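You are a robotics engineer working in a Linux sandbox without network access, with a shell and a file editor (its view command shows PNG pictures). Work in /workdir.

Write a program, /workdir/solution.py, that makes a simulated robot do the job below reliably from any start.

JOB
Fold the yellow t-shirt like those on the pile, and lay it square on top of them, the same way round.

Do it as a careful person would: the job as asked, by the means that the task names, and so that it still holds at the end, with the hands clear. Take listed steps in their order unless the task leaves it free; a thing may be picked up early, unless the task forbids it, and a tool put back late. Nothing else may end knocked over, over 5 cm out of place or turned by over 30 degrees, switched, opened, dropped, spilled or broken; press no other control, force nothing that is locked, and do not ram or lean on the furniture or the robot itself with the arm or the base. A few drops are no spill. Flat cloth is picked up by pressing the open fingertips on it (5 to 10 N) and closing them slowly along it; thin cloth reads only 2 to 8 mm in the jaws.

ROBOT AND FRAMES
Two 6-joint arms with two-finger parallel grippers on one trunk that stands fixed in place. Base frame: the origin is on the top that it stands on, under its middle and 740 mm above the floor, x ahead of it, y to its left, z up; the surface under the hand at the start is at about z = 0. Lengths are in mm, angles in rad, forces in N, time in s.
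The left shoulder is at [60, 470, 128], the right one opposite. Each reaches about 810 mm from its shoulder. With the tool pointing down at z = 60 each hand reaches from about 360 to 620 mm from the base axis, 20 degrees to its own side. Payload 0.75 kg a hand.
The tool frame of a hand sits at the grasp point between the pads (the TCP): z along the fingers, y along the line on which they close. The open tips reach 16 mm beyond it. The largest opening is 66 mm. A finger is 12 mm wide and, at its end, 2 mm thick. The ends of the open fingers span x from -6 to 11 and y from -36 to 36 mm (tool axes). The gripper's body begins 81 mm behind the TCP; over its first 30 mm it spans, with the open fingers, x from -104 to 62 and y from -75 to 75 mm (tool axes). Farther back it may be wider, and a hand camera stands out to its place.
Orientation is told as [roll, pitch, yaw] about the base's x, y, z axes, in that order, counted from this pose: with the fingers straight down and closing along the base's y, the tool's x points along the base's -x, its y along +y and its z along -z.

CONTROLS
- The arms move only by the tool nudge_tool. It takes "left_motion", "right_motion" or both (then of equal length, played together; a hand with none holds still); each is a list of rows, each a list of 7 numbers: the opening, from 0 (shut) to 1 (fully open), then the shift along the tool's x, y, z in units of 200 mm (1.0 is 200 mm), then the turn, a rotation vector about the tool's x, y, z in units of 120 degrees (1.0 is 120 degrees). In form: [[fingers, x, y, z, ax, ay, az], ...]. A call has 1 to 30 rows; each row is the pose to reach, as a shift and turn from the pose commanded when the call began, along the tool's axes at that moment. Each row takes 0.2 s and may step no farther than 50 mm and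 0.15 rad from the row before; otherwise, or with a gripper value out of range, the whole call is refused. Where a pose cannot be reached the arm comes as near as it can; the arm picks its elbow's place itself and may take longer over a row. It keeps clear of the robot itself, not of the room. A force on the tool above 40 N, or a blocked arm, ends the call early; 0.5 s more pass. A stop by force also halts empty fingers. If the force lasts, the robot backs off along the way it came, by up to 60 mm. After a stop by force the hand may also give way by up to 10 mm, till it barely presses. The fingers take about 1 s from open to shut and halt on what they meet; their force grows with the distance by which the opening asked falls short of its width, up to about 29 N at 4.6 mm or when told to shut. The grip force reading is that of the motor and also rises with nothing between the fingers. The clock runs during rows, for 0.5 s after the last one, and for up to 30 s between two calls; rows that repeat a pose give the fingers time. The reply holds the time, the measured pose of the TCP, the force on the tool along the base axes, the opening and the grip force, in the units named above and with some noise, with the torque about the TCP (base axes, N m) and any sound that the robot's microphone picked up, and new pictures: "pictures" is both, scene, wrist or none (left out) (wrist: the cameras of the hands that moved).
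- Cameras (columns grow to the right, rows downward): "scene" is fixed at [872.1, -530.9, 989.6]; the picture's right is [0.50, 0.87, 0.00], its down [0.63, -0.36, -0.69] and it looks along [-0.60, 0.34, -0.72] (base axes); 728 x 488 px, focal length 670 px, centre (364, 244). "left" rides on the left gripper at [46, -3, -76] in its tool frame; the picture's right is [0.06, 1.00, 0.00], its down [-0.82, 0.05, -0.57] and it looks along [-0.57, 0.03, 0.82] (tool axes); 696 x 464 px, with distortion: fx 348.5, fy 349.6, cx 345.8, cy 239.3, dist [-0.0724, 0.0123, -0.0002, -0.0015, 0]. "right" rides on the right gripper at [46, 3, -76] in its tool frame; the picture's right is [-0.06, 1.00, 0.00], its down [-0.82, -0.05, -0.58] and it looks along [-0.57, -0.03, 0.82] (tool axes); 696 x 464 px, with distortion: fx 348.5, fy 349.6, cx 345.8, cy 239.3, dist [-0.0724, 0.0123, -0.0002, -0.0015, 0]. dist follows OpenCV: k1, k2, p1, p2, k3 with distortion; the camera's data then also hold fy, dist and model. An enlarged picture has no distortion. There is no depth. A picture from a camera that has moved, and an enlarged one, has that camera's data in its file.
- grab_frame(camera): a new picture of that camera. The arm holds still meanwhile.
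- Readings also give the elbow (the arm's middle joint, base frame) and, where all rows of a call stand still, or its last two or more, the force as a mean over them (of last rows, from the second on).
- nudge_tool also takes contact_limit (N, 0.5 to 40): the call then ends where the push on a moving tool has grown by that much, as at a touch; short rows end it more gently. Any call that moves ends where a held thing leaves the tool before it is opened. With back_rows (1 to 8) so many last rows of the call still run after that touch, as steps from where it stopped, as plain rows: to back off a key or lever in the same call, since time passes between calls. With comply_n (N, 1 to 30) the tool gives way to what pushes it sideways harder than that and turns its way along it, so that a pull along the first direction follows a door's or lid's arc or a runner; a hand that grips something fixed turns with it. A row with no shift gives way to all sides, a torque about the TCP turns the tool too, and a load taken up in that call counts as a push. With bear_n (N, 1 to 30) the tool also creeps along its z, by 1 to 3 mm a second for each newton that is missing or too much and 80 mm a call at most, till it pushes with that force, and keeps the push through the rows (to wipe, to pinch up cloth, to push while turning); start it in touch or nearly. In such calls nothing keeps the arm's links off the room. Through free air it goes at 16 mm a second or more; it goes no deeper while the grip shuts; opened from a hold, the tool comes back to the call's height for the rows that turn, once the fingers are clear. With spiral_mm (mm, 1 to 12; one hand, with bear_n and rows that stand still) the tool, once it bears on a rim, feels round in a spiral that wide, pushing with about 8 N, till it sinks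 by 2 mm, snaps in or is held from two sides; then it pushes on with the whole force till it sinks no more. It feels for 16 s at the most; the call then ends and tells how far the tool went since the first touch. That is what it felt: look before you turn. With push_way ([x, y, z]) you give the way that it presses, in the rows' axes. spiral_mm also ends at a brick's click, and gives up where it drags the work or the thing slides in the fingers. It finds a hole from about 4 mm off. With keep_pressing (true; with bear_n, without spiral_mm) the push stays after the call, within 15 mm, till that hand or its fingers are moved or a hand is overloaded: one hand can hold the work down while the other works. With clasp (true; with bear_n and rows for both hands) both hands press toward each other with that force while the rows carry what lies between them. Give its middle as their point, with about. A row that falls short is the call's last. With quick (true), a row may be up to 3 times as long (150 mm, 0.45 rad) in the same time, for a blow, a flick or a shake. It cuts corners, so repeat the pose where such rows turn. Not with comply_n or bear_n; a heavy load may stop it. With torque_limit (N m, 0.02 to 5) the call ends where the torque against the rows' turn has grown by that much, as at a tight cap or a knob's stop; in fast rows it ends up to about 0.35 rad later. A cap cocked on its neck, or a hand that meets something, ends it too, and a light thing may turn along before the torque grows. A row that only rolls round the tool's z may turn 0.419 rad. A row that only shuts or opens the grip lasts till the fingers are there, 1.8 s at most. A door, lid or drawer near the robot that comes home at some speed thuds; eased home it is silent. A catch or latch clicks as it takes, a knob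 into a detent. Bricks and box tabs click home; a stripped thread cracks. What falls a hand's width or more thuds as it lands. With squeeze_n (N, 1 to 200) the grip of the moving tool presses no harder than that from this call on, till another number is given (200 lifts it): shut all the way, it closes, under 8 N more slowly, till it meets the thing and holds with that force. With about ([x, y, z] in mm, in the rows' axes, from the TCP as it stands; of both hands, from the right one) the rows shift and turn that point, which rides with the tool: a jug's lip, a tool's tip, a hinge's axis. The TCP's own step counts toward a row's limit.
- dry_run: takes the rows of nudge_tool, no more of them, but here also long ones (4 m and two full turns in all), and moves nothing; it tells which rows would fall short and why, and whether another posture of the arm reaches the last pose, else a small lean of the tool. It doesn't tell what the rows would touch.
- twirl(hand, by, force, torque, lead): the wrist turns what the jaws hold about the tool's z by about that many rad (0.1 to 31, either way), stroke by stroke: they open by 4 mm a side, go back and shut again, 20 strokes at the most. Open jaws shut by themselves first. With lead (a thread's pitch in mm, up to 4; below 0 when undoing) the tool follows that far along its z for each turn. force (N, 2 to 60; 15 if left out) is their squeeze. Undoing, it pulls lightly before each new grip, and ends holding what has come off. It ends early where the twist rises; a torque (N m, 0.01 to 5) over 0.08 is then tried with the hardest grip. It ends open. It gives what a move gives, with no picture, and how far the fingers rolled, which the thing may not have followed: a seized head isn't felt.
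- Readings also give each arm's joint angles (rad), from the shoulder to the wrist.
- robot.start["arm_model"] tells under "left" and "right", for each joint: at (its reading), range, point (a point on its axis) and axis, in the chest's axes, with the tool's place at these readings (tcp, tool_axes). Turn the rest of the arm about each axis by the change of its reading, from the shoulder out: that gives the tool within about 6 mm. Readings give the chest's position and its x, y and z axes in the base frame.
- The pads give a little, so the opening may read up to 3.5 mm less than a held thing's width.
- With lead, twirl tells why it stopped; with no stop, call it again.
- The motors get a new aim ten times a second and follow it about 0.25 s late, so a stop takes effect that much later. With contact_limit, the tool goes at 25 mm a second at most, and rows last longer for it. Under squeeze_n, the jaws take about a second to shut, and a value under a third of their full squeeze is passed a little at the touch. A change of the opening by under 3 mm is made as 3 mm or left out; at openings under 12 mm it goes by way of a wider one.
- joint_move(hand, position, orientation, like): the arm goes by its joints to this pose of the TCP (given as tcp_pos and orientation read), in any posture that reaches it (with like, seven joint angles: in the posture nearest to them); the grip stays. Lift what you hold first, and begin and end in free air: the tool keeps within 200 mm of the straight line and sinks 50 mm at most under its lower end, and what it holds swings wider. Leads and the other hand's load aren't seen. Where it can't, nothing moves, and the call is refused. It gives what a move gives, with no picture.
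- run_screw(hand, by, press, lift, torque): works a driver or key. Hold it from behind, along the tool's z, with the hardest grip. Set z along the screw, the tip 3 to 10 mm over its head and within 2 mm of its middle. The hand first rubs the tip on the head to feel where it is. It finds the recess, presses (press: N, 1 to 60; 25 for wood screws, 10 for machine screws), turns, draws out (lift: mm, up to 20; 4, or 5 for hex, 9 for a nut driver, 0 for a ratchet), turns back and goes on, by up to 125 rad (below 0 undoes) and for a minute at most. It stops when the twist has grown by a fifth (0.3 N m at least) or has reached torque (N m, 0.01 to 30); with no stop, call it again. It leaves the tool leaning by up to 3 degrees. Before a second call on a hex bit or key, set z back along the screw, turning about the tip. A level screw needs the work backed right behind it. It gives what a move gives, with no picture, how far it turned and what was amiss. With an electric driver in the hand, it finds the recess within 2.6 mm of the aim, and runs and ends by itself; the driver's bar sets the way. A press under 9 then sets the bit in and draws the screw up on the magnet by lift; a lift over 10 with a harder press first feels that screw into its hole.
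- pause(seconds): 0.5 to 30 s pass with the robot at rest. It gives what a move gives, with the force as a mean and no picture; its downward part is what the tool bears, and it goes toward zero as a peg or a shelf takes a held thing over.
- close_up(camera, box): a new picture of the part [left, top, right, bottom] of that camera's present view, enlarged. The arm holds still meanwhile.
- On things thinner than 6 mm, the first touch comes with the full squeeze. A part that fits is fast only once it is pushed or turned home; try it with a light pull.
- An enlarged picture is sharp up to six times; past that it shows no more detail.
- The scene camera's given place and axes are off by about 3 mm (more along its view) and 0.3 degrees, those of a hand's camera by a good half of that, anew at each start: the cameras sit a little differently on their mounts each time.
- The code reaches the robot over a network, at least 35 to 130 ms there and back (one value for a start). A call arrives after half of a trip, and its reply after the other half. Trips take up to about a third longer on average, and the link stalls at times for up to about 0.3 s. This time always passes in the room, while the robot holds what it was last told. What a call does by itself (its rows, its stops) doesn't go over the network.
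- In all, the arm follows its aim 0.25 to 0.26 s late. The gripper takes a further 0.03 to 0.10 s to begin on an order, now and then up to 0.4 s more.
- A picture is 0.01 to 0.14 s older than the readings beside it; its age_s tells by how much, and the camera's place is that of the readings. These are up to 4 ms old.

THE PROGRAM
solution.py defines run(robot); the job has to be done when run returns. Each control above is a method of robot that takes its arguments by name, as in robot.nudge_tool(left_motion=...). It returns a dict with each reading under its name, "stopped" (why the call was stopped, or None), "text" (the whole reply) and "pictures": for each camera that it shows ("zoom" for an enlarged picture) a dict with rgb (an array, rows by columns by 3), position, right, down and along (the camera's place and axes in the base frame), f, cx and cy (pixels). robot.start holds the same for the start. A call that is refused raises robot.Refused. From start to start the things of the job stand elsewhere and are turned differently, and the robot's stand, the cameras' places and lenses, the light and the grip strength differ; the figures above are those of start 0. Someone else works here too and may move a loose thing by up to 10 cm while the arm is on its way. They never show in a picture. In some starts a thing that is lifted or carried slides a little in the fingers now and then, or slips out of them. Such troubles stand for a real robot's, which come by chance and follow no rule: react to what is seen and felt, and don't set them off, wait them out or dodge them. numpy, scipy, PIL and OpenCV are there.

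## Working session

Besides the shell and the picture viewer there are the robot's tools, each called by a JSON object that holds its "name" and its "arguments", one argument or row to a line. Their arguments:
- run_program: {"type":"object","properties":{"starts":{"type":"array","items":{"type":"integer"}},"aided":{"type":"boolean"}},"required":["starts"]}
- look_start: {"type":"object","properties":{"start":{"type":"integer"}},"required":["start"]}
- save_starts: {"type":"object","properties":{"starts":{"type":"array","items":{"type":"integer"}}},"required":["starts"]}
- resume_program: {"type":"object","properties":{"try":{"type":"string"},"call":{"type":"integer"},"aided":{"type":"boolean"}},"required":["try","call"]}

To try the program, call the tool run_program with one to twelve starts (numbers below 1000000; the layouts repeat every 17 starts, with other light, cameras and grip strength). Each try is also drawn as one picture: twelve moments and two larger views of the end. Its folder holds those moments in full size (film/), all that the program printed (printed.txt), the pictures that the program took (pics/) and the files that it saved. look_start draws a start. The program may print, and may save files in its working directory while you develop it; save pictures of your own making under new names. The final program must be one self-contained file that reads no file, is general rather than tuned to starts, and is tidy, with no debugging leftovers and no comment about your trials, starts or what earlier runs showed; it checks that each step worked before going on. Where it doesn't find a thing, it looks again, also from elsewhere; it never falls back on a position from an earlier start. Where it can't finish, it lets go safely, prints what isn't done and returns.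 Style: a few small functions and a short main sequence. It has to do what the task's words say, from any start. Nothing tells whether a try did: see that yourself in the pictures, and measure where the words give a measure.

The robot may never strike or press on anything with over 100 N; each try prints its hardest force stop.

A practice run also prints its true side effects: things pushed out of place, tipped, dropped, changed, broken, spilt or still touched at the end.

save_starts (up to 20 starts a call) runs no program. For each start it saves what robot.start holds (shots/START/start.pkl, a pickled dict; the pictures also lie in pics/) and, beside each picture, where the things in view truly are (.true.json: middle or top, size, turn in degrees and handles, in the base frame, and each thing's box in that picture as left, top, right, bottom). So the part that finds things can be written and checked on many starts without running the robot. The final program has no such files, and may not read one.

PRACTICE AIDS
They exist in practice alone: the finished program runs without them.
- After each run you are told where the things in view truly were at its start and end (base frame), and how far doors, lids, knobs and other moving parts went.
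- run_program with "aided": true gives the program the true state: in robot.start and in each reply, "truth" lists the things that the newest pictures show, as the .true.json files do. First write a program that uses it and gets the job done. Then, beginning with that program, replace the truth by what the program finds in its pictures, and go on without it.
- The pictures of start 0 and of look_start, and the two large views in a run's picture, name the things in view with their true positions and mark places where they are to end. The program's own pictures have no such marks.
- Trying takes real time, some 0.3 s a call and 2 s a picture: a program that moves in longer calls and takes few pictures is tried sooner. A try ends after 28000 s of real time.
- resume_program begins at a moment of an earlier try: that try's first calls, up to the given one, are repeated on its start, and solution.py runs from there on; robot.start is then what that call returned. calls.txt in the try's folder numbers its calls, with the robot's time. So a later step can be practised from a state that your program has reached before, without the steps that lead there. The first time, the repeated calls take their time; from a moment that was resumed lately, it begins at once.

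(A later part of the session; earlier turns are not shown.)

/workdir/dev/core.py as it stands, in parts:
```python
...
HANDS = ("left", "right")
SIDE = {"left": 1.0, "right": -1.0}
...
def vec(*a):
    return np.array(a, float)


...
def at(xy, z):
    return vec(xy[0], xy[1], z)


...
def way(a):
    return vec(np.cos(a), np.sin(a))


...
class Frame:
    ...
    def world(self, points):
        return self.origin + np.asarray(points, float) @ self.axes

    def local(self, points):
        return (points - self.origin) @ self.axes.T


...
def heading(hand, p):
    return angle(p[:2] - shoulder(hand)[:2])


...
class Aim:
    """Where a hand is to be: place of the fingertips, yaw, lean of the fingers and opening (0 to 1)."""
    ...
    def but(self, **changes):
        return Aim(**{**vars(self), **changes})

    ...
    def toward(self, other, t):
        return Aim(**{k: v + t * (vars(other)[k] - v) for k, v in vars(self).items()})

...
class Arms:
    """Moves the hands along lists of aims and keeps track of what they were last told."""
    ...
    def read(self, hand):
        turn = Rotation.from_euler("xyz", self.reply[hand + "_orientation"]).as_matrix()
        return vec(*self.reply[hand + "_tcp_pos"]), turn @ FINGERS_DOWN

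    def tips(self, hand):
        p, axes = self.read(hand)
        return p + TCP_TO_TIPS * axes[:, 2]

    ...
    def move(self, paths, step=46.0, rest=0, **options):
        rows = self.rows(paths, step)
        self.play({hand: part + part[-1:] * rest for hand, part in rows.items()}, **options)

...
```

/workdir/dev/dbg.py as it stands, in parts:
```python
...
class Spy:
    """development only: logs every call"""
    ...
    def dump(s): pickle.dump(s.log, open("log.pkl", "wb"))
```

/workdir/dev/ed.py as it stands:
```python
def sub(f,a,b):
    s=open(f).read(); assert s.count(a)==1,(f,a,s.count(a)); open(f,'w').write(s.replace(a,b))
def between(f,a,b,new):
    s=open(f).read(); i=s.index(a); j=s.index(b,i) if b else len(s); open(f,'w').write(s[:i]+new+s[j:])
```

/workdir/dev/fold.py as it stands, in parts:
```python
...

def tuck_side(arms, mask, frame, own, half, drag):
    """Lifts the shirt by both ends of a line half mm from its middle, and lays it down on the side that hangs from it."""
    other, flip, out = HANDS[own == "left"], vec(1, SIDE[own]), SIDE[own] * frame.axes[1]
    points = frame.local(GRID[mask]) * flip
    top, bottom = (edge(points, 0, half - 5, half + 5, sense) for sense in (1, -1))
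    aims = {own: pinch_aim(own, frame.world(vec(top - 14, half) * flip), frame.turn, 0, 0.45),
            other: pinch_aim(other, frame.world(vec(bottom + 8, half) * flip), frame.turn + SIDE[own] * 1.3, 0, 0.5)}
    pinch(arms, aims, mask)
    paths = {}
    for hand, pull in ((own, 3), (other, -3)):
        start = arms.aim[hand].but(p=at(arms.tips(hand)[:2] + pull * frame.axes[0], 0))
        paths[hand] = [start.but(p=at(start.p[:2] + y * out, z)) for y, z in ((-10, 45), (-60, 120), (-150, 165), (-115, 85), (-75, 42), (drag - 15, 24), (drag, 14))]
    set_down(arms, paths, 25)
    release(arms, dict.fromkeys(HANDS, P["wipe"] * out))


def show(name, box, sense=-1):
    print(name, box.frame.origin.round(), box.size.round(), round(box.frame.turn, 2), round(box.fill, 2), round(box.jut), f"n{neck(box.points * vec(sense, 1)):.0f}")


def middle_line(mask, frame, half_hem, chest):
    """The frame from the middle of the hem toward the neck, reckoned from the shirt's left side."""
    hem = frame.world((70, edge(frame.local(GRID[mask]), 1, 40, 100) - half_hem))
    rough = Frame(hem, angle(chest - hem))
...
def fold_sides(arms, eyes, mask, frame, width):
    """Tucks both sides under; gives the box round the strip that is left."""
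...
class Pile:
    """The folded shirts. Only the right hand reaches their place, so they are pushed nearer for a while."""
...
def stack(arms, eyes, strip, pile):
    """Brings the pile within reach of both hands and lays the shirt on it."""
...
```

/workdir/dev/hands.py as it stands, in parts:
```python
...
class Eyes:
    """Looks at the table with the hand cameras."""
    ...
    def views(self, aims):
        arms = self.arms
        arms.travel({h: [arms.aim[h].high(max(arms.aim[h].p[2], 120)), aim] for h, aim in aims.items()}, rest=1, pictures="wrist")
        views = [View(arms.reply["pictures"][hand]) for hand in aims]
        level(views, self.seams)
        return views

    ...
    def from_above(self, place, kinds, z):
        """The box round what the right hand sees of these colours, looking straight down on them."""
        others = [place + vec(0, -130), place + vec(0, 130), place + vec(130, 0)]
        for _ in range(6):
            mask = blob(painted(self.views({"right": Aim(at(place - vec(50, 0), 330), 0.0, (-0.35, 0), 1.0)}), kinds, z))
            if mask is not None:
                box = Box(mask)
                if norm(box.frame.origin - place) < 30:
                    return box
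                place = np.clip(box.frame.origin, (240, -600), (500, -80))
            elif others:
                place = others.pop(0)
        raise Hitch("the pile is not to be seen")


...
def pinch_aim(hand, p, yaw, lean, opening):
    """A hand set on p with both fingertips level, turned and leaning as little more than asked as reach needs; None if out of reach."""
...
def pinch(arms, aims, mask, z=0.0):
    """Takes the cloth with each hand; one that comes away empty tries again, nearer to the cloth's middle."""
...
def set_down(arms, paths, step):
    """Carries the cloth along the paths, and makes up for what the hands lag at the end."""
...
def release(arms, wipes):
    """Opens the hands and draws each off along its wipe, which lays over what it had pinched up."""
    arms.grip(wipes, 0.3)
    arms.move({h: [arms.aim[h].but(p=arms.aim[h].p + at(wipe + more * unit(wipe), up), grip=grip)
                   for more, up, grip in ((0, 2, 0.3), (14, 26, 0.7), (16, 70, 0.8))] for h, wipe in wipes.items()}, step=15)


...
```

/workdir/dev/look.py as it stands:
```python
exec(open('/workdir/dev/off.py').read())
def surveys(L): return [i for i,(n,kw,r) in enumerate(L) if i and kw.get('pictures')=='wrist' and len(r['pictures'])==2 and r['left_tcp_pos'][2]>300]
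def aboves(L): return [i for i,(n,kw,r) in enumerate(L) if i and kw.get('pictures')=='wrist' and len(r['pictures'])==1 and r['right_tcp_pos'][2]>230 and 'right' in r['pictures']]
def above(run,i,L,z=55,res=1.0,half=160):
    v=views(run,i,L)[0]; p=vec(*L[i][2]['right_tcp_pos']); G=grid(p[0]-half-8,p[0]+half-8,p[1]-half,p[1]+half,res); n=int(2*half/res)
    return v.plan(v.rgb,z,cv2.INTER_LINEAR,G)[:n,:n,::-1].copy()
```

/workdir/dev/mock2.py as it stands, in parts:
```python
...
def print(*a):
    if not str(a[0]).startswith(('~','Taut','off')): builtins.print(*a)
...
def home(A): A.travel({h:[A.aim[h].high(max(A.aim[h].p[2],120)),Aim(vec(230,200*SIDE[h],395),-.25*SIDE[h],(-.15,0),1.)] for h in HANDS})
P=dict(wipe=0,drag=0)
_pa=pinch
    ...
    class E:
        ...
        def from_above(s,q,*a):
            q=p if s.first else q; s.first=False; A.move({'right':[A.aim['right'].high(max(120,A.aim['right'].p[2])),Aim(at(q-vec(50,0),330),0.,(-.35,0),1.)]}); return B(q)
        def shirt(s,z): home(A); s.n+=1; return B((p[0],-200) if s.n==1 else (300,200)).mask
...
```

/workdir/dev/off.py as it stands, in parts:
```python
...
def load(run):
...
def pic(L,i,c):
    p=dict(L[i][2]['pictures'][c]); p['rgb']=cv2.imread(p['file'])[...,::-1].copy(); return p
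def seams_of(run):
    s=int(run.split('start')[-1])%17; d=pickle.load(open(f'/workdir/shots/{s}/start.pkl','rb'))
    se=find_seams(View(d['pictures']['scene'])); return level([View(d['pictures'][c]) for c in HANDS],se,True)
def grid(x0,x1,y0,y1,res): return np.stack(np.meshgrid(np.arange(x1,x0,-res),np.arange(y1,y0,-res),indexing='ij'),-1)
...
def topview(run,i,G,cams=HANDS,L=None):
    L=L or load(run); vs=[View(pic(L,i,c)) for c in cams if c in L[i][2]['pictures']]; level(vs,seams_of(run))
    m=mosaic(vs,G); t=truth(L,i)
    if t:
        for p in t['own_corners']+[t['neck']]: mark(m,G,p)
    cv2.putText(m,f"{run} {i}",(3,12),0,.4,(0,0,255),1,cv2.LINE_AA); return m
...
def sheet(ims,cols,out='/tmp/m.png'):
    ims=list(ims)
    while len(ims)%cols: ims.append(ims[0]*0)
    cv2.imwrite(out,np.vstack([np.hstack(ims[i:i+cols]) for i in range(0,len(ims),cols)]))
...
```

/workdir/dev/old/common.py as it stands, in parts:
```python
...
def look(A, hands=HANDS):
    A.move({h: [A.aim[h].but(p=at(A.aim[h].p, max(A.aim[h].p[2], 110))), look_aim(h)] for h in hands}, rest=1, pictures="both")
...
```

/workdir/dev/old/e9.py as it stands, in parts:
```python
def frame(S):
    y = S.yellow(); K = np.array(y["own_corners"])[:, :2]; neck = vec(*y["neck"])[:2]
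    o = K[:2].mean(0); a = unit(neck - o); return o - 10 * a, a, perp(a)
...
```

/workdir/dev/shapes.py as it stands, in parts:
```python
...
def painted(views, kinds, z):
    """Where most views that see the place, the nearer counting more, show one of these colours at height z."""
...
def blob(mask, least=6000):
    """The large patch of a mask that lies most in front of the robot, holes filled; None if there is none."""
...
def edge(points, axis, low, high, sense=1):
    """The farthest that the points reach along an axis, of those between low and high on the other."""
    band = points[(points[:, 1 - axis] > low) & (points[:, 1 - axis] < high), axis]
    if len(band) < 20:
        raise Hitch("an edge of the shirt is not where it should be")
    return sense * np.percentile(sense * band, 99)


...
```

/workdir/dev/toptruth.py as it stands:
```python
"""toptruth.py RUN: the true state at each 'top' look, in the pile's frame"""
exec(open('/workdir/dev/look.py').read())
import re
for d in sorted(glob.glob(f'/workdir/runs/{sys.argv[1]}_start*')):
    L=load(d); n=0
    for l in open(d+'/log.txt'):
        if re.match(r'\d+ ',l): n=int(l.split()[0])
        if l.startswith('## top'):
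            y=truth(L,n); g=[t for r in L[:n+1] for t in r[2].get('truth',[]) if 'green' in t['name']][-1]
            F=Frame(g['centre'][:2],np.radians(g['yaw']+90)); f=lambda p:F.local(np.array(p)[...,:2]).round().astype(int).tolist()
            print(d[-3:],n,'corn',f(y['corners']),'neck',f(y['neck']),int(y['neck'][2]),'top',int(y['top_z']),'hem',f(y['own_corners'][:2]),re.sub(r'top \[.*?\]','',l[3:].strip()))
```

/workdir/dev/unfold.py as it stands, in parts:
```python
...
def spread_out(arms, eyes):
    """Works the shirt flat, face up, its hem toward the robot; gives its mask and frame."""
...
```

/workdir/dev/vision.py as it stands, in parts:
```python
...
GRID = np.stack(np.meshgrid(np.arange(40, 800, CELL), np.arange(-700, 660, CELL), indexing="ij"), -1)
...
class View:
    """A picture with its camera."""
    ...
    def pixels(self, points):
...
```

```bash
cd /workdir/dev; python3 sum.py 040; python3 toptruth.py 040; python3 stops.py 040; cat st.py strip.py off.py
```

```text
400: |h00T275 |p h08UT282 |2.3 h10UT278 |0.5p h10T272 |0.6p h00T388 |h09T316 |0.5p V 2@100 strip[420 187] -0.07 0.88 22 n15 top[228 190] 0.05 0.94 15 n-9 off [-7 -1] -0.09
401: |h00T373 |p h00T363 |h09UT310 |0.7p V 2@57 strip[419 189] 0.1 0.96 17 n6 top[210 181] 0.0 0.98 11 n-11 off [-10 -1] 0.0 |h00T415 |p h01T369 |p h09T320 |0.6p V 2@152 END
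402: |h00T283 |p h00T323 |2.0 h10T297 |1.4p h09T298 |0.7p V 1@54 strip[399 221] -0.05 0.9 26 n17 top[229 211] 0.09 0.98 8 n0 off [-5 6] 0.03 |h00T302 |p h00T489 |h02T343 |h00T222 |h02 END
403: |h00 mLT248 |p h06UT298 |h10UT288 |0.8p V 2@67 strip[423 195] 0.02 0.97 19 n23 top[233 211] 0.12 0.98 12 n28 off [-8 5] 0.02 |h00T393 |h02T339 |p h08T307 |0.7p V 0@161 END
404: |h00 mLT191 |p h06T352 |p h04T253 |h00T387 |h09T315 |0.7 h09UT283 |0.6p V 0@90 strip[412 206] 0.09 0.92 24 n-8 While pushing the pile: force-r top[223 207] 0.16 0.96 13 n-1 off [-10 8] 0.07
405: |h00T292 |p h10U !22:the cloth slipped from a hand |h07 !29:the cloth slipped from a hand |h00T457 |h02T366 |p h00 mRT398 |h09T318 |0.3p V 0@96 END99:a hand fell short |0.3p V 1@104 END104:the cloth is out of reach |0.3p V 0@109 END109:the cloth is out of reach |0.3p V 1@114 END114:the cloth is out of reach |0.3p V 2@119 END119:the cloth is out of reach |0.3p V 0@124 END124:the cloth is out of reach |0.3p V 1@129 END129:the cloth is out of reach |0.3p V 2@134 END134:the cloth is out of reach
406: |h00T375 |p h00T361 |h09UT287 |0.9p V 0@57 strip[396 216] 0.0 0.9 25 n11 top[227 204] 0.19 0.98 15 n-10 off [-6 6] 0.02 |h00T349 |p h05T279 |1.4 h10UT304 |1.2p h03 END
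407: |h00 mRT212 |h04T259 |p h00T486 |h00T224 |p h00T411 |h04T391 |p h00T229 |h00T491 |h00T222 |h00T447 |p h00T226 |3.0 h03T297 END167:the shirt would not lie flat
408: |h00T369 |p h00T368 |h10UT301 |0.5p V 0@60 strip[418 204] -0.05 0.92 21 n11 top[222 210] 0.14 0.97 11 n-1 off [-4 -1] 0.0 |h00T364 |p h05UT300 |h00T214 END
409: |h00T375 |p h00T428 |h00T222 |p h03T275 |h03 !60:force-r |h03 !65:a hand fell short While opening the hands: force-l |h03T323 |p h00T283 |h08T289 |4.7 h04 mLT320 |h00T356 |p h04T320 END149:the shirt would not lie flat
410: |h00T354 |h09T278 |3.4p h00T477 |h10T291 |1.5p h10T287 |0.5p V 1@68 strip[407 194] -0.02 0.99 12 n29 While pushing the pile: force-r top[231 216] 0.0 0.94 11 n9 off [1 4] -0.02 |p h00T305 |h00T409 |h06 mRT308 END
411: |h00T384 |p h00T379 |h00T325 |p h00T476 |h03 mLT358 |p h00T439 |h06T267 |3.1p h00T447 |h10T292 |0.4p V 1@132 strip[421 201] -0.07 0.97 17 n10 top[224 202] 0.05 0.95 12 n7 off [-11 -3] 0.05
400 136 corn [[100, -99], [99, 68], [-131, 64], [-123, -82]] neck [99, -24] 43 top 79 hem [[39, 77], [40, -118]]  [228. 190.] 0.05 0.94 15 n-9
401 93 corn [[94, 75], [-108, 90], [-119, -85], [75, -91]] neck [88, -11] 43 top 77 hem [[71, 75], [41, -80]]  [210. 181.] 0.0 0.98 11 n-11
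402 90 corn [[104, -88], [97, 110], [-114, 104], [-118, -95]] neck [108, 16] 44 top 74 hem [[40, 107], [22, -121]]  [229. 211.] 0.09 0.98 8 n0
403 103 corn [[81, -102], [90, 113], [-115, 98], [-119, -90]] neck [100, 46] 43 top 87 hem [[27, 46], [13, -89]]  [233. 211.] 0.12 0.98 12 n28
404 125 corn [[88, -91], [80, 125], [-114, 92], [-126, -85]] neck [99, 17] 43 top 73 hem [[67, 72], [26, -120]]  [223. 207.] 0.16 0.96 13 n-1
406 93 corn [[94, -89], [76, 111], [-121, 92], [-117, -91]] neck [99, -2] 43 top 76 hem [[10, 138], [35, -98]]  [227. 204.] 0.19 0.98 15 n-10
408 96 corn [[86, -93], [91, 102], [-116, 93], [-126, -81]] neck [92, -5] 43 top 75 hem [[61, 99], [1, -98]]  [222. 210.] 0.14 0.97 11 n-1
410 109 corn [[71, -123], [100, 108], [-109, 106], [-117, -105]] neck [117, 12] 42 top 83 hem [[62, 51], [20, -93]]  [231. 216.] 0.0 0.94 11 n9
411 168 corn [[78, -107], [91, 91], [-126, 92], [-115, -101]] neck [92, 11] 43 top 85 hem [[24, 71], [4, -104]]  [224. 202.] 0.05 0.95 12 n7
403 5 l 1/2 tips [314 -88 -15] z [ 3 -2 -9] q [12  8 10 -2 10  6] other [ 461 -197   20] the arm can't take that pose from this posture; sh
404 111 r 21/21 tips [ 319 -296    5] z [ 0  4 -9] q [  2   0  24   6   8 -18] other [204 211 416] F[ 4  1 -1]
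405 99 r 3/4 tips [574 116 -16] z [ 6  6 -6] q [ 9 12  5 -2  5  2] other [185 -98  21] joint 2 at its end (1 is at the shoulder); short b
405 100 r 1/2 tips [577 105  33] z [ 6  6 -6] q [ 9 12  5 -2  5  2] other [ 184 -100   21] the arm is stretched; short by 0.0 mm and 0.052 ra
409 60 r 3/3 tips [207 -76  30] z [  0   0 -10] q [12  3 17  0 11 10] other [493 -19  36] F[ 0  0 -4]
409 65 r 2/3 tips [208 -80  29] z [  0   0 -10] q [12  2 17  0 12 11] other [489 -26  46] the arm would meet the other arm; short by 38.0 mm
409 67 l 4/4 tips [499 -25 120] z [ 7  0 -7] q [ 10  10   7  -7  12 -19] other [210 -80 108] F[-3  6 -2]
410 89 r 17/18 tips [ 323 -344    5] z [ 0  4 -9] q [  0   0  24   5   9 -20] other [201 201 416] F[0 4 3]
"""st.py RUN start[.cycle]... : fold stages, one row per cycle"""
exec(open('/workdir/dev/look.py').read())
R=float(os.environ.get('R',2.1)); G=grid(140,660,-270,290,R); rows=[]; N=int(os.environ.get('N',6))
for a_ in sys.argv[2:]:
    s,_,c=a_.partition('.'); run=f'{sys.argv[1]}_start{s}'; L=load(run); V=[l.split() for l in open(f'/workdir/runs/{run}/log.txt') if l.startswith('## V')]; v=V[int(c or 0)]; n=int(v[-1]); row=[]
    end=int(V[int(c or 0)+1][-1]) if len(V)>int(c or 0)+1 else len(L)
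    S=[i for i in surveys(L) if n<=i<end][:N-1]
    for i in S:
        m=topview(run,i,G,L=L); t=truth(L,i); cv2.putText(m,f"{v[2]} top {t['top_z']:.0f}" if t else '',(3,26),0,.4,(0,0,0),1,cv2.LINE_AA); row.append(m)
    nxt=[i for i in surveys(L) if i>S[-1]]+[len(L)]
    a=[i for i in aboves(L) if S[-1]<i<nxt[0]]
    if len(a)>=2:
        m=cv2.resize(above(run,a[-1],L),G.shape[1::-1]); t=truth(L,a[-1]); cv2.putText(m,f"top {t['top_z']:.0f}" if t else '',(3,26),0,.4,(0,0,0),1,cv2.LINE_AA); row.append(m)
    rows+=row+[np.zeros((*G.shape[:2],3),np.uint8)]*(N-len(row))
sheet(rows,N)
"""strip.py RUN starts... : unfolding surveys with the pinch marks (blue left, green right)"""
exec(open('/workdir/dev/look.py').read())
R=float(os.environ.get('R',2.9)); G=grid(130,700,-310,330,R); rows=[]; N=int(os.environ.get('N',7))
for a in sys.argv[2:]:
    s,_,f=a.partition(':'); run=f'{sys.argv[1]}_start{s}'; L=load(run); row=[]; S=surveys(L)
    v=[int(l.split()[-1]) for l in open(f'/workdir/runs/{run}/log.txt') if l.startswith('## V')]
    for i,j in [(i,j) for i,j in zip(S,S[1:]+[len(L)]) if os.environ.get("A") or not v or i<=v[0]][int(f or 0):][:N]:
        m=topview(run,i,G,L=L)
        for n,kw,r in L[i:j]:
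            for h,c in zip(HANDS,((255,0,0),(0,140,0))):
                M=kw.get(h+'_motion')
                if M and len(M)==2 and M[0][0]==0 and np.abs(M).max()<1e-6 and r[h+'_tcp_pos'][2]<60:
                    ax=Rotation.from_euler('xyz',r[h+'_orientation']).as_matrix()@FINGERS_DOWN; p=vec(*r[h+'_tcp_pos'])+16*ax[:,2]
                    cv2.line(m,px(G,p-16*ax[:,1]),px(G,p+16*ax[:,1]),c,2,cv2.LINE_AA)
        row.append(m)
    rows+=row+[np.zeros((*G.shape[:2],3),np.uint8)]*(N-len(row))
sheet(rows,N)
for _f in ('core','vision','shapes'): exec(open(f'/workdir/dev/{_f}.py').read())
import pickle,time,glob,os,sys
np.set_printoptions(precision=1,suppress=True,linewidth=200)
def load(run):
    run='/workdir/runs/'+run if not run.startswith('/') else run
    L=pickle.load(open(run+'/log.pkl','rb'))
    n=sorted({int(os.path.basename(f)[:3]) for f in glob.glob(run+'/pics/*.png')}); k=0
    for _,_,r in L:
        if r.get('pictures'):
            for c,p in r['pictures'].items(): p['file']=f"{run}/pics/{n[k]:03d}_{c}.png"
            k+=1
    return L
def pic(L,i,c):
    p=dict(L[i][2]['pictures'][c]); p['rgb']=cv2.imread(p['file'])[...,::-1].copy(); return p
def seams_of(run):
    s=int(run.split('start')[-1])%17; d=pickle.load(open(f'/workdir/shots/{s}/start.pkl','rb'))
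    se=find_seams(View(d['pictures']['scene'])); return level([View(d['pictures'][c]) for c in HANDS],se,True)
def grid(x0,x1,y0,y1,res): return np.stack(np.meshgrid(np.arange(x1,x0,-res),np.arange(y1,y0,-res),indexing='ij'),-1)
def mosaic(views,G,z=4):
    acc=np.zeros((*G.shape[:2],3)); w=np.zeros(G.shape[:2])
    for v in views:
        ok=cv2.erode(((v.kind!=DARK)&(v.kind!=0)).astype(np.uint8)|cv2.morphologyEx(((v.kind!=DARK)&(v.kind!=0)).astype(np.uint8),cv2.MORPH_CLOSE,disc(3)),disc(2))
        k=v.plan(ok,z,grid=G)*(np.linalg.norm(np.dstack([G,0*G[...,0]])-v.place,axis=2)/500)**-8+1e-9*v.plan(ok*0+1,z,grid=G)
        acc+=v.plan(v.rgb,z,cv2.INTER_LINEAR,G)*k[...,None]; w+=k
    return (acc/np.maximum(w,1e-12)[...,None])[...,::-1].astype(np.uint8).copy()
def truth(L,i):
    for _,_,r in L[i::-1]:
        for t in r.get('truth',[]):
            if 'yellow' in t['name']: return t
def mark(m,G,p,col=(0,0,255),r=3):
    res=G[0,0,0]-G[1,0,0]; cv2.circle(m,(int(round((G[0,0,1]-p[1])/res)),int(round((G[0,0,0]-p[0])/res))),r,col,1,cv2.LINE_AA)
def topview(run,i,G,cams=HANDS,L=None):
    L=L or load(run); vs=[View(pic(L,i,c)) for c in cams if c in L[i][2]['pictures']]; level(vs,seams_of(run))
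    m=mosaic(vs,G); t=truth(L,i)
    if t:
        for p in t['own_corners']+[t['neck']]: mark(m,G,p)
    cv2.putText(m,f"{run} {i}",(3,12),0,.4,(0,0,255),1,cv2.LINE_AA); return m
def looks(L): return [i for i,(n,kw,r) in enumerate(L) if 'right' in r.get('pictures',{}) and 'left' in r['pictures'] and i and abs(r['right_tcp_pos'][2]-410)<15 and abs(r['right_tcp_pos'][0]-200)<15]
def sheet(ims,cols,out='/tmp/m.png'):
    ims=list(ims)
    while len(ims)%cols: ims.append(ims[0]*0)
    cv2.imwrite(out,np.vstack([np.hstack(ims[i:i+cols]) for i in range(0,len(ims),cols)]))
def views(run,i,L=None):
    L=L or load(run); vs=[View(pic(L,i,c)) for c in HANDS if c in L[i][2]['pictures']]; level(vs,seams_of(run)); return vs
def px(G,p): res=G[0,0,0]-G[1,0,0]; return (int(round((G[0,0,1]-p[1])/res)),int(round((G[0,0,0]-p[0])/res)))
def poly(m,G,pts,col): cv2.polylines(m,[np.array([px(G,p) for p in pts])],True,col,1,cv2.LINE_AA)
```

```bash
cd /workdir/dev; rm -f /tmp/m.png; N=4 R=1.9 python3 st.py 040 400 401 402 403 404
```

```text
(no output)
```

View /tmp/m.png

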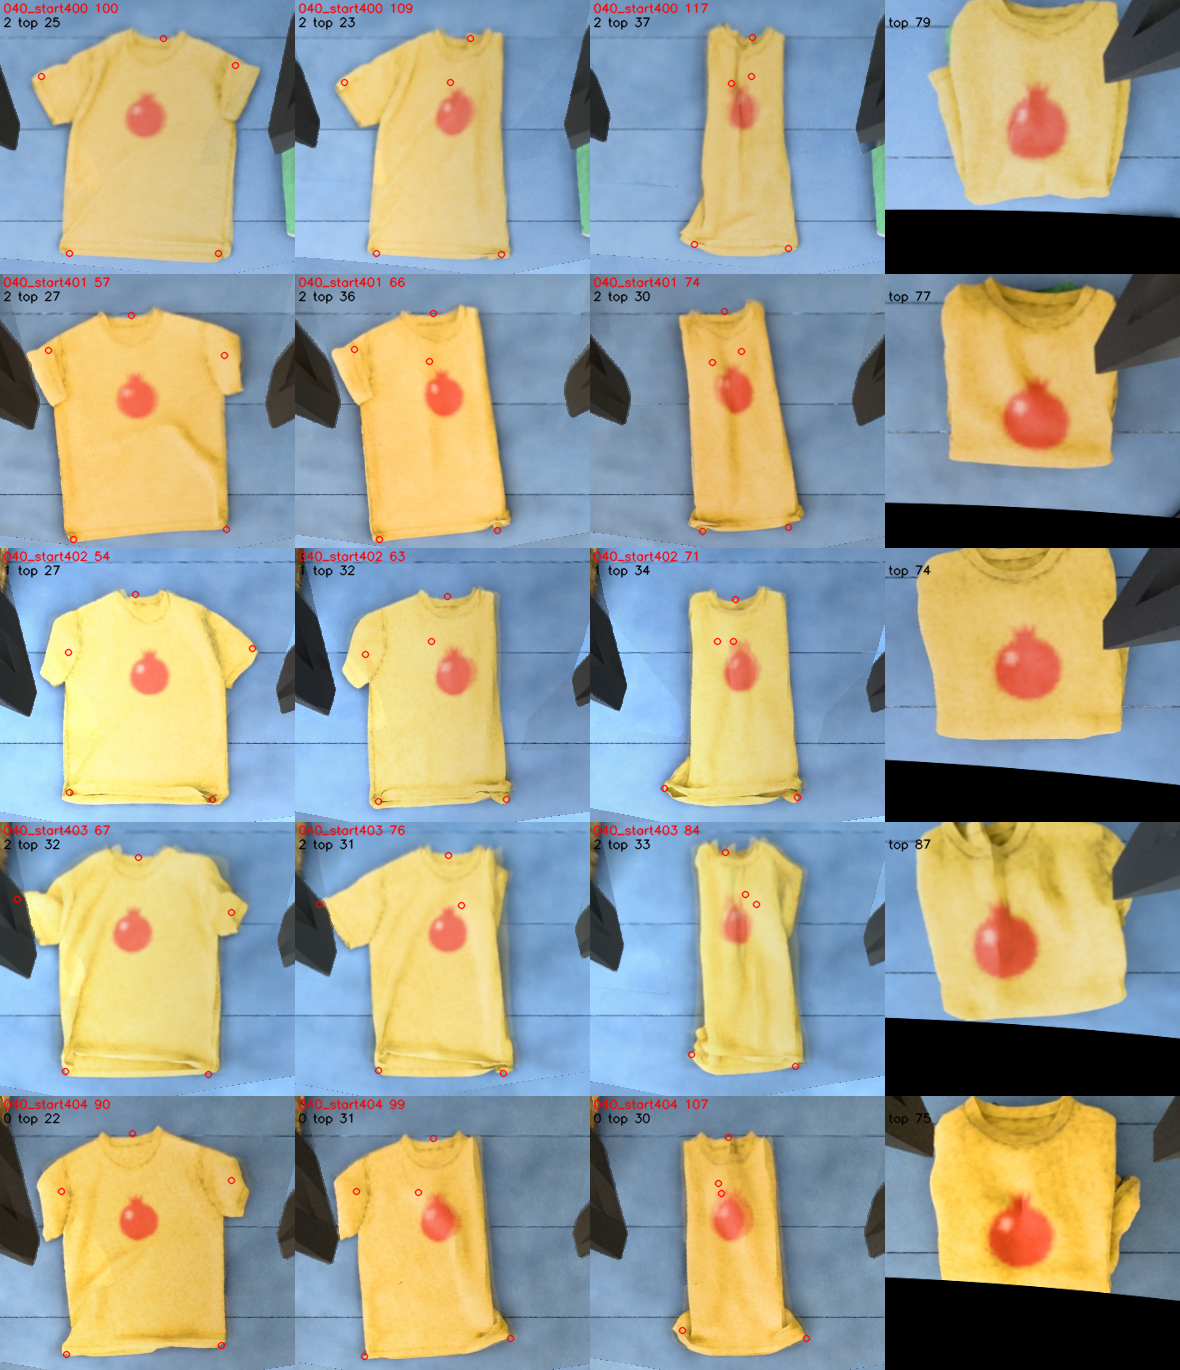

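```bash
cd /workdir/dev; rm -f /tmp/m.png; N=4 R=2.1 python3 st.py 040 406 408 410 411; python3 - <<'E'
exec(open('/workdir/dev/look.py').read())
for s in (400,404,411):
    L=load(f'040_start{s}')
    for i in aboves(L)[-4:]:
        r=L[i][2]; p=r['pictures']['right']; v=views(f'040_start{s}',i,L)[0]
        print(s,i,np.round(r['right_tcp_pos']),np.round(r['right_orientation'],2).tolist(),v.place.round(),np.round(v.axes[:,2],2).tolist(),np.round(r['right_joint angles'],2).tolist())
E
```

```text
400 118 [ 270. -334.  349.] [0.15, 0.13, 0.01] [ 232. -343.  434.] [0.46, 0.12, -0.88] [0.42, -0.26, 0.0, 1.45, 0.21, 2.0, 0.5]
400 123 [ 275. -236.  341.] [0.15, 0.22, 0.02] [ 244. -245.  428.] [0.38, 0.11, -0.92] [0.67, -0.04, 0.0, 1.25, 0.28, 1.99, 0.78]
400 136 [ 257. -233.  347.] [0.16, 0.23, 0.02] [ 227. -243.  435.] [0.37, 0.12, -0.92] [0.71, -0.07, 0.0, 1.28, 0.29, 2.0, 0.82]
400 141 [ 272. -337.  338.] [0.14, 0.14, 0.02] [ 234. -346.  423.] [0.45, 0.11, -0.89] [0.41, -0.26, 0.0, 1.49, 0.2, 1.98, 0.48]
404 108 [ 269. -479.  356.] [-0.02, 0.01, 0.0] [ 223. -474.  432.] [0.54, -0.05, -0.84] [-0.02, -0.39, 0.0, 1.52, -0.02, 2.02, -0.03]
404 112 [ 274. -214.  343.] [0.15, 0.22, 0.01] [ 246. -222.  428.] [0.35, 0.08, -0.93] [0.72, 0.02, 0.0, 1.18, 0.28, 2.0, 0.83]
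404 125 [ 269. -229.  346.] [0.15, 0.22, 0.02] [ 240. -238.  431.] [0.36, 0.08, -0.93] [0.7, -0.03, 0.0, 1.23, 0.28, 2.0, 0.81]
404 130 [ 270. -488.  339.] [-0.02, 0.04, 0.0] [ 225. -484.  417.] [0.52, -0.05, -0.85] [-0.06, -0.39, 0.0, 1.59, -0.03, 1.99, -0.08]
411 150 [ 268. -334.  348.] [0.15, 0.14, 0.01] [ 230. -343.  432.] [0.45, 0.11, -0.88] [0.42, -0.26, 0.0, 1.46, 0.22, 2.0, 0.51]
411 155 [ 269. -254.  341.] [0.15, 0.22, 0.01] [ 240. -262.  428.] [0.37, 0.11, -0.92] [0.64, -0.09, 0.0, 1.32, 0.28, 1.99, 0.74]
411 168 [ 266. -249.  346.] [0.16, 0.21, 0.01] [ 235. -258.  433.] [0.38, 0.12, -0.92] [0.65, -0.09, 0.0, 1.3, 0.28, 1.99, 0.76]
411 173 [ 268. -338.  339.] [0.15, 0.15, 0.02] [ 231. -347.  423.] [0.44, 0.12, -0.89] [0.41, -0.27, 0.0, 1.5, 0.22, 1.99, 0.48]
```

View /tmp/m.png

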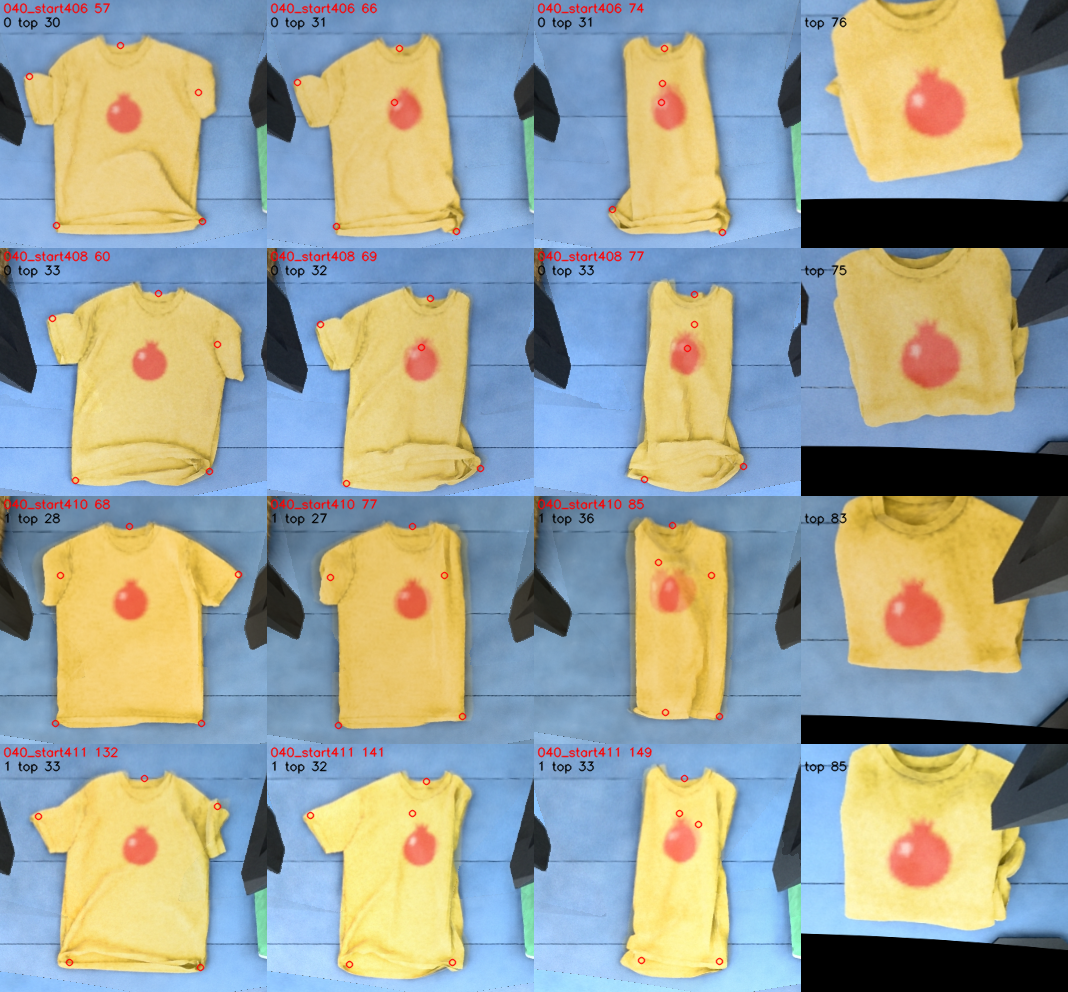

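```bash
cd /workdir/dev; cat f6.py; python3 - <<'E'
import pickle
d=pickle.load(open('/workdir/shots/0/start.pkl','rb'))
m=d['arm_model']['right']; print([j['range'] for j in (m['joints'] if 'joints' in m else m) if isinstance(j,dict)])
E
cat > /tmp/e.py <<'E'
from ed import *
between('fold.py','def tuck_side(','def show(','''def tuck_side(arms, mask, frame, own, half, drag):
    """Lifts the shirt by both ends of a line half mm from its middle, and lays it down on the side that hangs from it."""
    other, flip, out = HANDS[own == "left"], vec(1, SIDE[own]), SIDE[own] * frame.axes[1]
    points = frame.local(GRID[mask]) * flip
    top, bottom = (edge(points, 0, y - 5, y + 5, sense) for y, sense in ((half + P["top"], 1), (half - P["hem"], -1)))
    aims = {own: pinch_aim(own, frame.world(vec(top - 14, half + P["top"]) * flip), frame.turn, 0, 0.45),
            other: pinch_aim(other, frame.world(vec(bottom + 8, half - P["hem"]) * flip), frame.turn + SIDE[own] * P["yaw"], P["lean"], 0.5)}
    pinch(arms, aims, mask)
    paths = {}
    for hand, pull in ((own, 3), (other, -3)):
        start = arms.aim[hand].but(p=at(arms.tips(hand)[:2] + pull * frame.axes[0], 0))
        rolled = start if hand == own else start.but(lean=P["roll"] * out)
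        paths[hand] = [start.toward(rolled, t).but(p=at(start.p[:2] + y * out, z)) for y, z, t in
                       ((-10, 45, 0), (-60, 120, 0.5), (-150, 165, 1), (-115, 95, 1), (-70, 50, 0.9), (drag - 15, 24, P["end"]), (drag, 14, P["end"]))]
    if P.get("look"):
        for a, b in ((0, 3), (3, 5)):
            arms.move({h: p[a:b] for h, p in paths.items()}, step=25, pictures="both")
        paths = {h: p[5:] for h, p in paths.items()}
    set_down(arms, paths, 25)
    release(arms, dict.fromkeys(HANDS, P["wipe"] * out))


''')
sub('hands.py','''            mask = blob(painted(self.views({"right": Aim(at(place - vec(50, 0), 330), 0.0, (-0.35, 0), 1.0)}), kinds, z))''','''            yaw = min(np.pi, heading("right", place - vec(100, 0)) + 2.8)
            mask = blob(painted(self.views({"right": Aim(at(place, 400), yaw, -0.5 * way(yaw), 1.0)}), kinds, z))''')
sub('mock2.py','P=dict(wipe=0,drag=0)','P=dict(wipe=0,drag=0,top=8,hem=12,yaw=1.5,lean=.7,roll=-.4,end=.6)')
sub('mock2.py','Aim(at(q-vec(50,0),330),0.,(-.35,0),1.)','Aim(at(q,400),(w:=min(np.pi,heading("right",q-vec(100,0))+2.8)),-.5*way(w),1.)')
E
PYTHONPATH=. python3 /tmp/e.py && python3 mock2.py fpv 2>&1 | cut -c1-200 | tail -40
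```

```text
ROUNDS = 4
P = dict(wipe=12, hemyaw=1.3, inset=14)
def run(robot):
    S = Spy(robot); arms = Arms(S)
    try:
        eyes = Eyes.__new__(Eyes); eyes.arms = arms; eyes.seams = vec(65, 175)
        mask, frame = spread_out(arms, eyes); print("V 0 @", S.n)
        pile = Pile(arms, eyes)
        stack(arms, eyes, fold_sides(arms, eyes, mask, frame, pile.size[1] - 4), pile)
    except Hitch as h: print("END", h)
    finally: S.dump()
[]
-- fold (185, 15)
{'right': ([578.0, -77.0, 0.0], -0.0, [0.4, -0.0]), 'left': ([196.0, -57.0, 0.0], -1.5, [0.05, -0.7])}
{'left': ([577.0, 92.0, 0.0], -0.0, [0.3, -0.0]), 'right': ([196.0, 72.0, 0.0], 1.5, [0.05, 0.7])}
-- fold (170, 65)
{'right': ([562.0, -27.0, 0.0], 0.0, [0.6, 0.0]), 'left': ([182.0, -7.0, 0.0], -1.5, [0.05, -0.7])}
{'left': ([562.0, 92.0, 0.0], 0.0, [0.3, 0.0]), 'right': ([182.0, 72.0, 0.0], 1.5, [0.05, 0.7])}
-- fold (205, 30)
{'right': ([597.0, -62.0, 0.0], 0.0, [0.6, 0.0]), 'left': ([216.0, -42.0, 0.0], -1.5, [0.05, -0.7])}
{'left': ([597.0, 92.0, 0.0], -0.0, [0.4, -0.0]), 'right': ([216.0, 72.0, 0.0], 1.5, [0.05, 0.7])}
-- pile (321, -485)
{'left': ([371.0, 56.0, 0.0], -1.57, [-0.0, -0.75]), 'right': ([371.0, -58.0, 0.0], 1.57, [0.0, 0.42])}
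{'right': ([380.0, -166.0, 0.0], -0.0, [0.0, -0.0])}
-- pile (371, -485)
{'left': ([371.0, 56.0, 0.0], -1.57, [-0.0, -0.75]), 'right': ([371.0, -58.0, 0.0], 1.57, [0.0, 0.42])}
{'right': ([430.0, -166.0, 0.0], 0.0, [0.0, 0.0])}
-- pile (371, -335)
{'left': ([371.0, 56.0, 0.0], -1.57, [-0.0, -0.75]), 'right': ([371.0, -58.0, 0.0], 1.57, [0.0, 0.42])}
{'right': ([434.0, -166.0, 0.0], -0.0, [0.0, -0.0])}
-- pile (321, -285)
{'left': ([371.0, 56.0, 0.0], -1.57, [-0.0, -0.75]), 'right': ([371.0, -58.0, 0.0], 1.57, [0.0, 0.42])}
{'right': ([384.0, -166.0, 0.0], -0.0, [0.0, -0.0])}
```

```bash
cd /workdir/dev; python3 - <<'E'
exec(open('/workdir/dev/look.py').read())
print([(s,seams_of(f'040_start{s}').round().tolist()) for s in (401,402,404,408,410)])
E
cat > f6.py <<'E'
ROUNDS = 4
P = dict(wipe=0, drag=6, top=8, hem=12, yaw=1.5, lean=.7, roll=-.4, end=.6, look=True)
def run(robot):
    S = Spy(robot); arms = Arms(S)
    try:
        eyes = Eyes.__new__(Eyes); eyes.arms = arms; eyes.seams = vec(65, 175); eyes.pile_edge = -240
        mask, frame = spread_out(arms, eyes); print("V 0 @", S.n)
        strip = fold_sides(arms, eyes, mask, frame, 170)
        if P.get("stack"): stack(arms, eyes, strip, Pile(arms, eyes))
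    except Hitch as h: print("END", h)
    finally: S.dump()
E
./b.sh core.py vision.py shapes.py hands.py unfold.py fold.py dbg.py f6.py
```

```text
[(401, [69.0, 173.0]), (402, [117.0, 173.0]), (404, [68.0, 173.0]), (408, [68.0, 174.0]), (410, [68.0, 174.0])]
built
```

{"name": "resume_program", "arguments": {
  "try": "040_start401",
  "call": 57,
  "aided": true
}}

```text
start 401: the program ran to its end; ended at 208 s after 21 calls; force stops 0; side effects: none; picture: runs/041_start401/film.png
truly, at the start (base frame, mm): yellow t-shirt middle [296.0, -108.0, 22.0], its own corners (two of the hem, then the upper outer ends) [[258.0, -149.0, 3.0], [297.0, -101.0, 2.0], [349.0, -152.0, 1.0], [211.0, -19.0, 2.0]], the middle of its top edge [324.0, -58.0, 2.0], 22% lying open; folded green t-shirt middle [321.0, -435.0, 31.0], turned -89.0 degrees; folded white t-shirt middle [320.0, -443.0, 10.0], turned -91.0 degrees
truly, at the end (base frame, mm): yellow t-shirt middle [373.0, 6.0, 9.0], its own corners (two of the hem, then the upper outer ends) [[159.0, 21.0, 1.0], [150.0, -62.0, 2.0], [476.0, 8.0, 1.0], [506.0, -22.0, 15.0]], the middle of its top edge [559.0, 12.0, 2.0], 50% lying open
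```

```bash
cd /workdir/dev; cat > tk.py <<'E'
"""tk.py run...: hem close-ups during the tucks, and the surveys after them"""
exec(open('/workdir/dev/look.py').read())
ims=[]
for run in sys.argv[1:]:
    L=load(run); G=grid(120,640,-260,260,2.0); S=surveys(L)
    B=[i for i,(n,kw,r) in enumerate(L) if i and kw.get('pictures')=='both']
    for k in range(2):
        for i in B[2*k:2*k+2]:
            v=View(pic(L,i,'scene')); u,w=[int(a) for a in v.pixels(vec(290,0,60))]; ims.append(cv2.resize(v.rgb[w-85:w+85,u-85:u+85,::-1],(260,260),interpolation=cv2.INTER_CUBIC))
        if k+1<len(S): ims.append(topview(run,S[k+1],G,L=L))
    print(run,[l[3:].strip() for l in open(f'/workdir/runs/{run}/log.txt') if l.startswith(('## strip','## END','## miss','## top'))])
sheet(ims,3 if B else 4)
E
rm -f /tmp/m.png; python3 tk.py 041_start401
```

```text
041_start401 ['strip [353.   7.] [417. 183.] 0.1 0.99 11 n-9']
```

View /tmp/m.png

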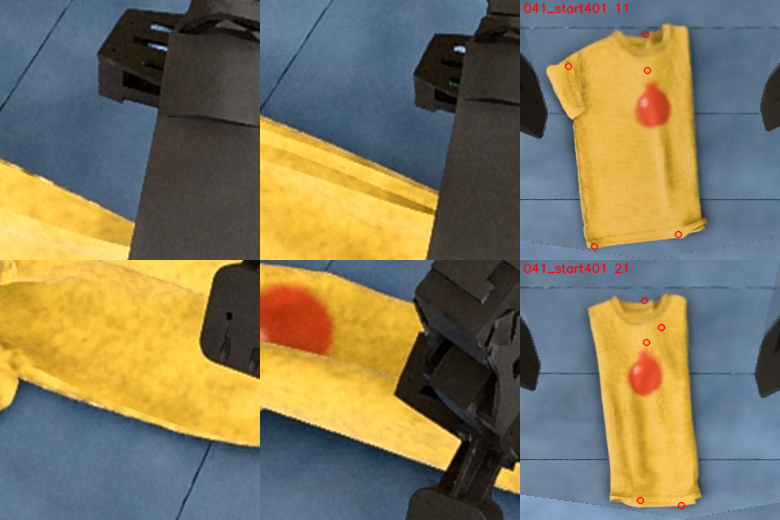

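```bash
cd /workdir/dev; grep -h -E "~line" ../runs/040_start4*/log.txt | tr '\n' ';' | sed 's/## ~line//g'; echo; grep -A14 -m1 "## V" ../runs/040_start410/log.txt | grep -v "^   " | cut -c1-170; rm -f /tmp/m.png; A=1 N=7 R=3.3 python3 strip.py 040 405:2 407 407:7 409 409:7
```

```text
 158 -24.0; 158 -16.0; 154 4.0; 154 12.0; 154 24.0; 154 31.0; 153 22.0; 153 10.0; 148 -28.0; 148 -15.0; 156 38.0; 147 0.0; 147 3.0; 161 48.0; 163 52.0; 163 54.0; 162 52.0; 162 52.0; 162 56.0; 162 54.0; 163 52.0; 147 -1.0; 147 3.0; 148 -6.0; 148 -10.0; 151 4.0; 151 4.0; 151 4.0; 151 2.0;
## V 1 @ 68
69 nudge t=182.7 w=1184 | r8 [290, -475, 351] F[1, 0, 3] g65.9/0 pictures=wrist
## ~pile [ 326. -482.] [202. 177.] 0.0 1.0 9 n5
## ~line 151 4.0
70 nudge t=186.8 w=1192 | l15 [205, -61, 53] F[0, -1, 2] g33.3/0 | r15 [576, -64, 52] F[1, 2, 1] g30.9/0 pictures=wrist
## ~drift right [ 0. -4.] 0.92
## ~drift left [-4.  0.] 0.92
71 nudge t=189.0 w=1201 | l4 [201, -64, 18] F[0, 5, 12] g33.1/0 | r4 [581, -64, 25] F[2, 3, 17] g28.2/0
72 nudge t=190.6 w=1213 | l2 [206, -65, 17] F[1, 1, 11] g4.2/33 | r2 [584, -67, 25] F[4, 4, 15] g2.9/33
73 nudge t=195.3 w=1258 | l20 [208, -85, 40] F[-1, 9, 0] g4.2/33 | r20 [586, -88, 26] F[11, 10, 0] g2.7/33
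```

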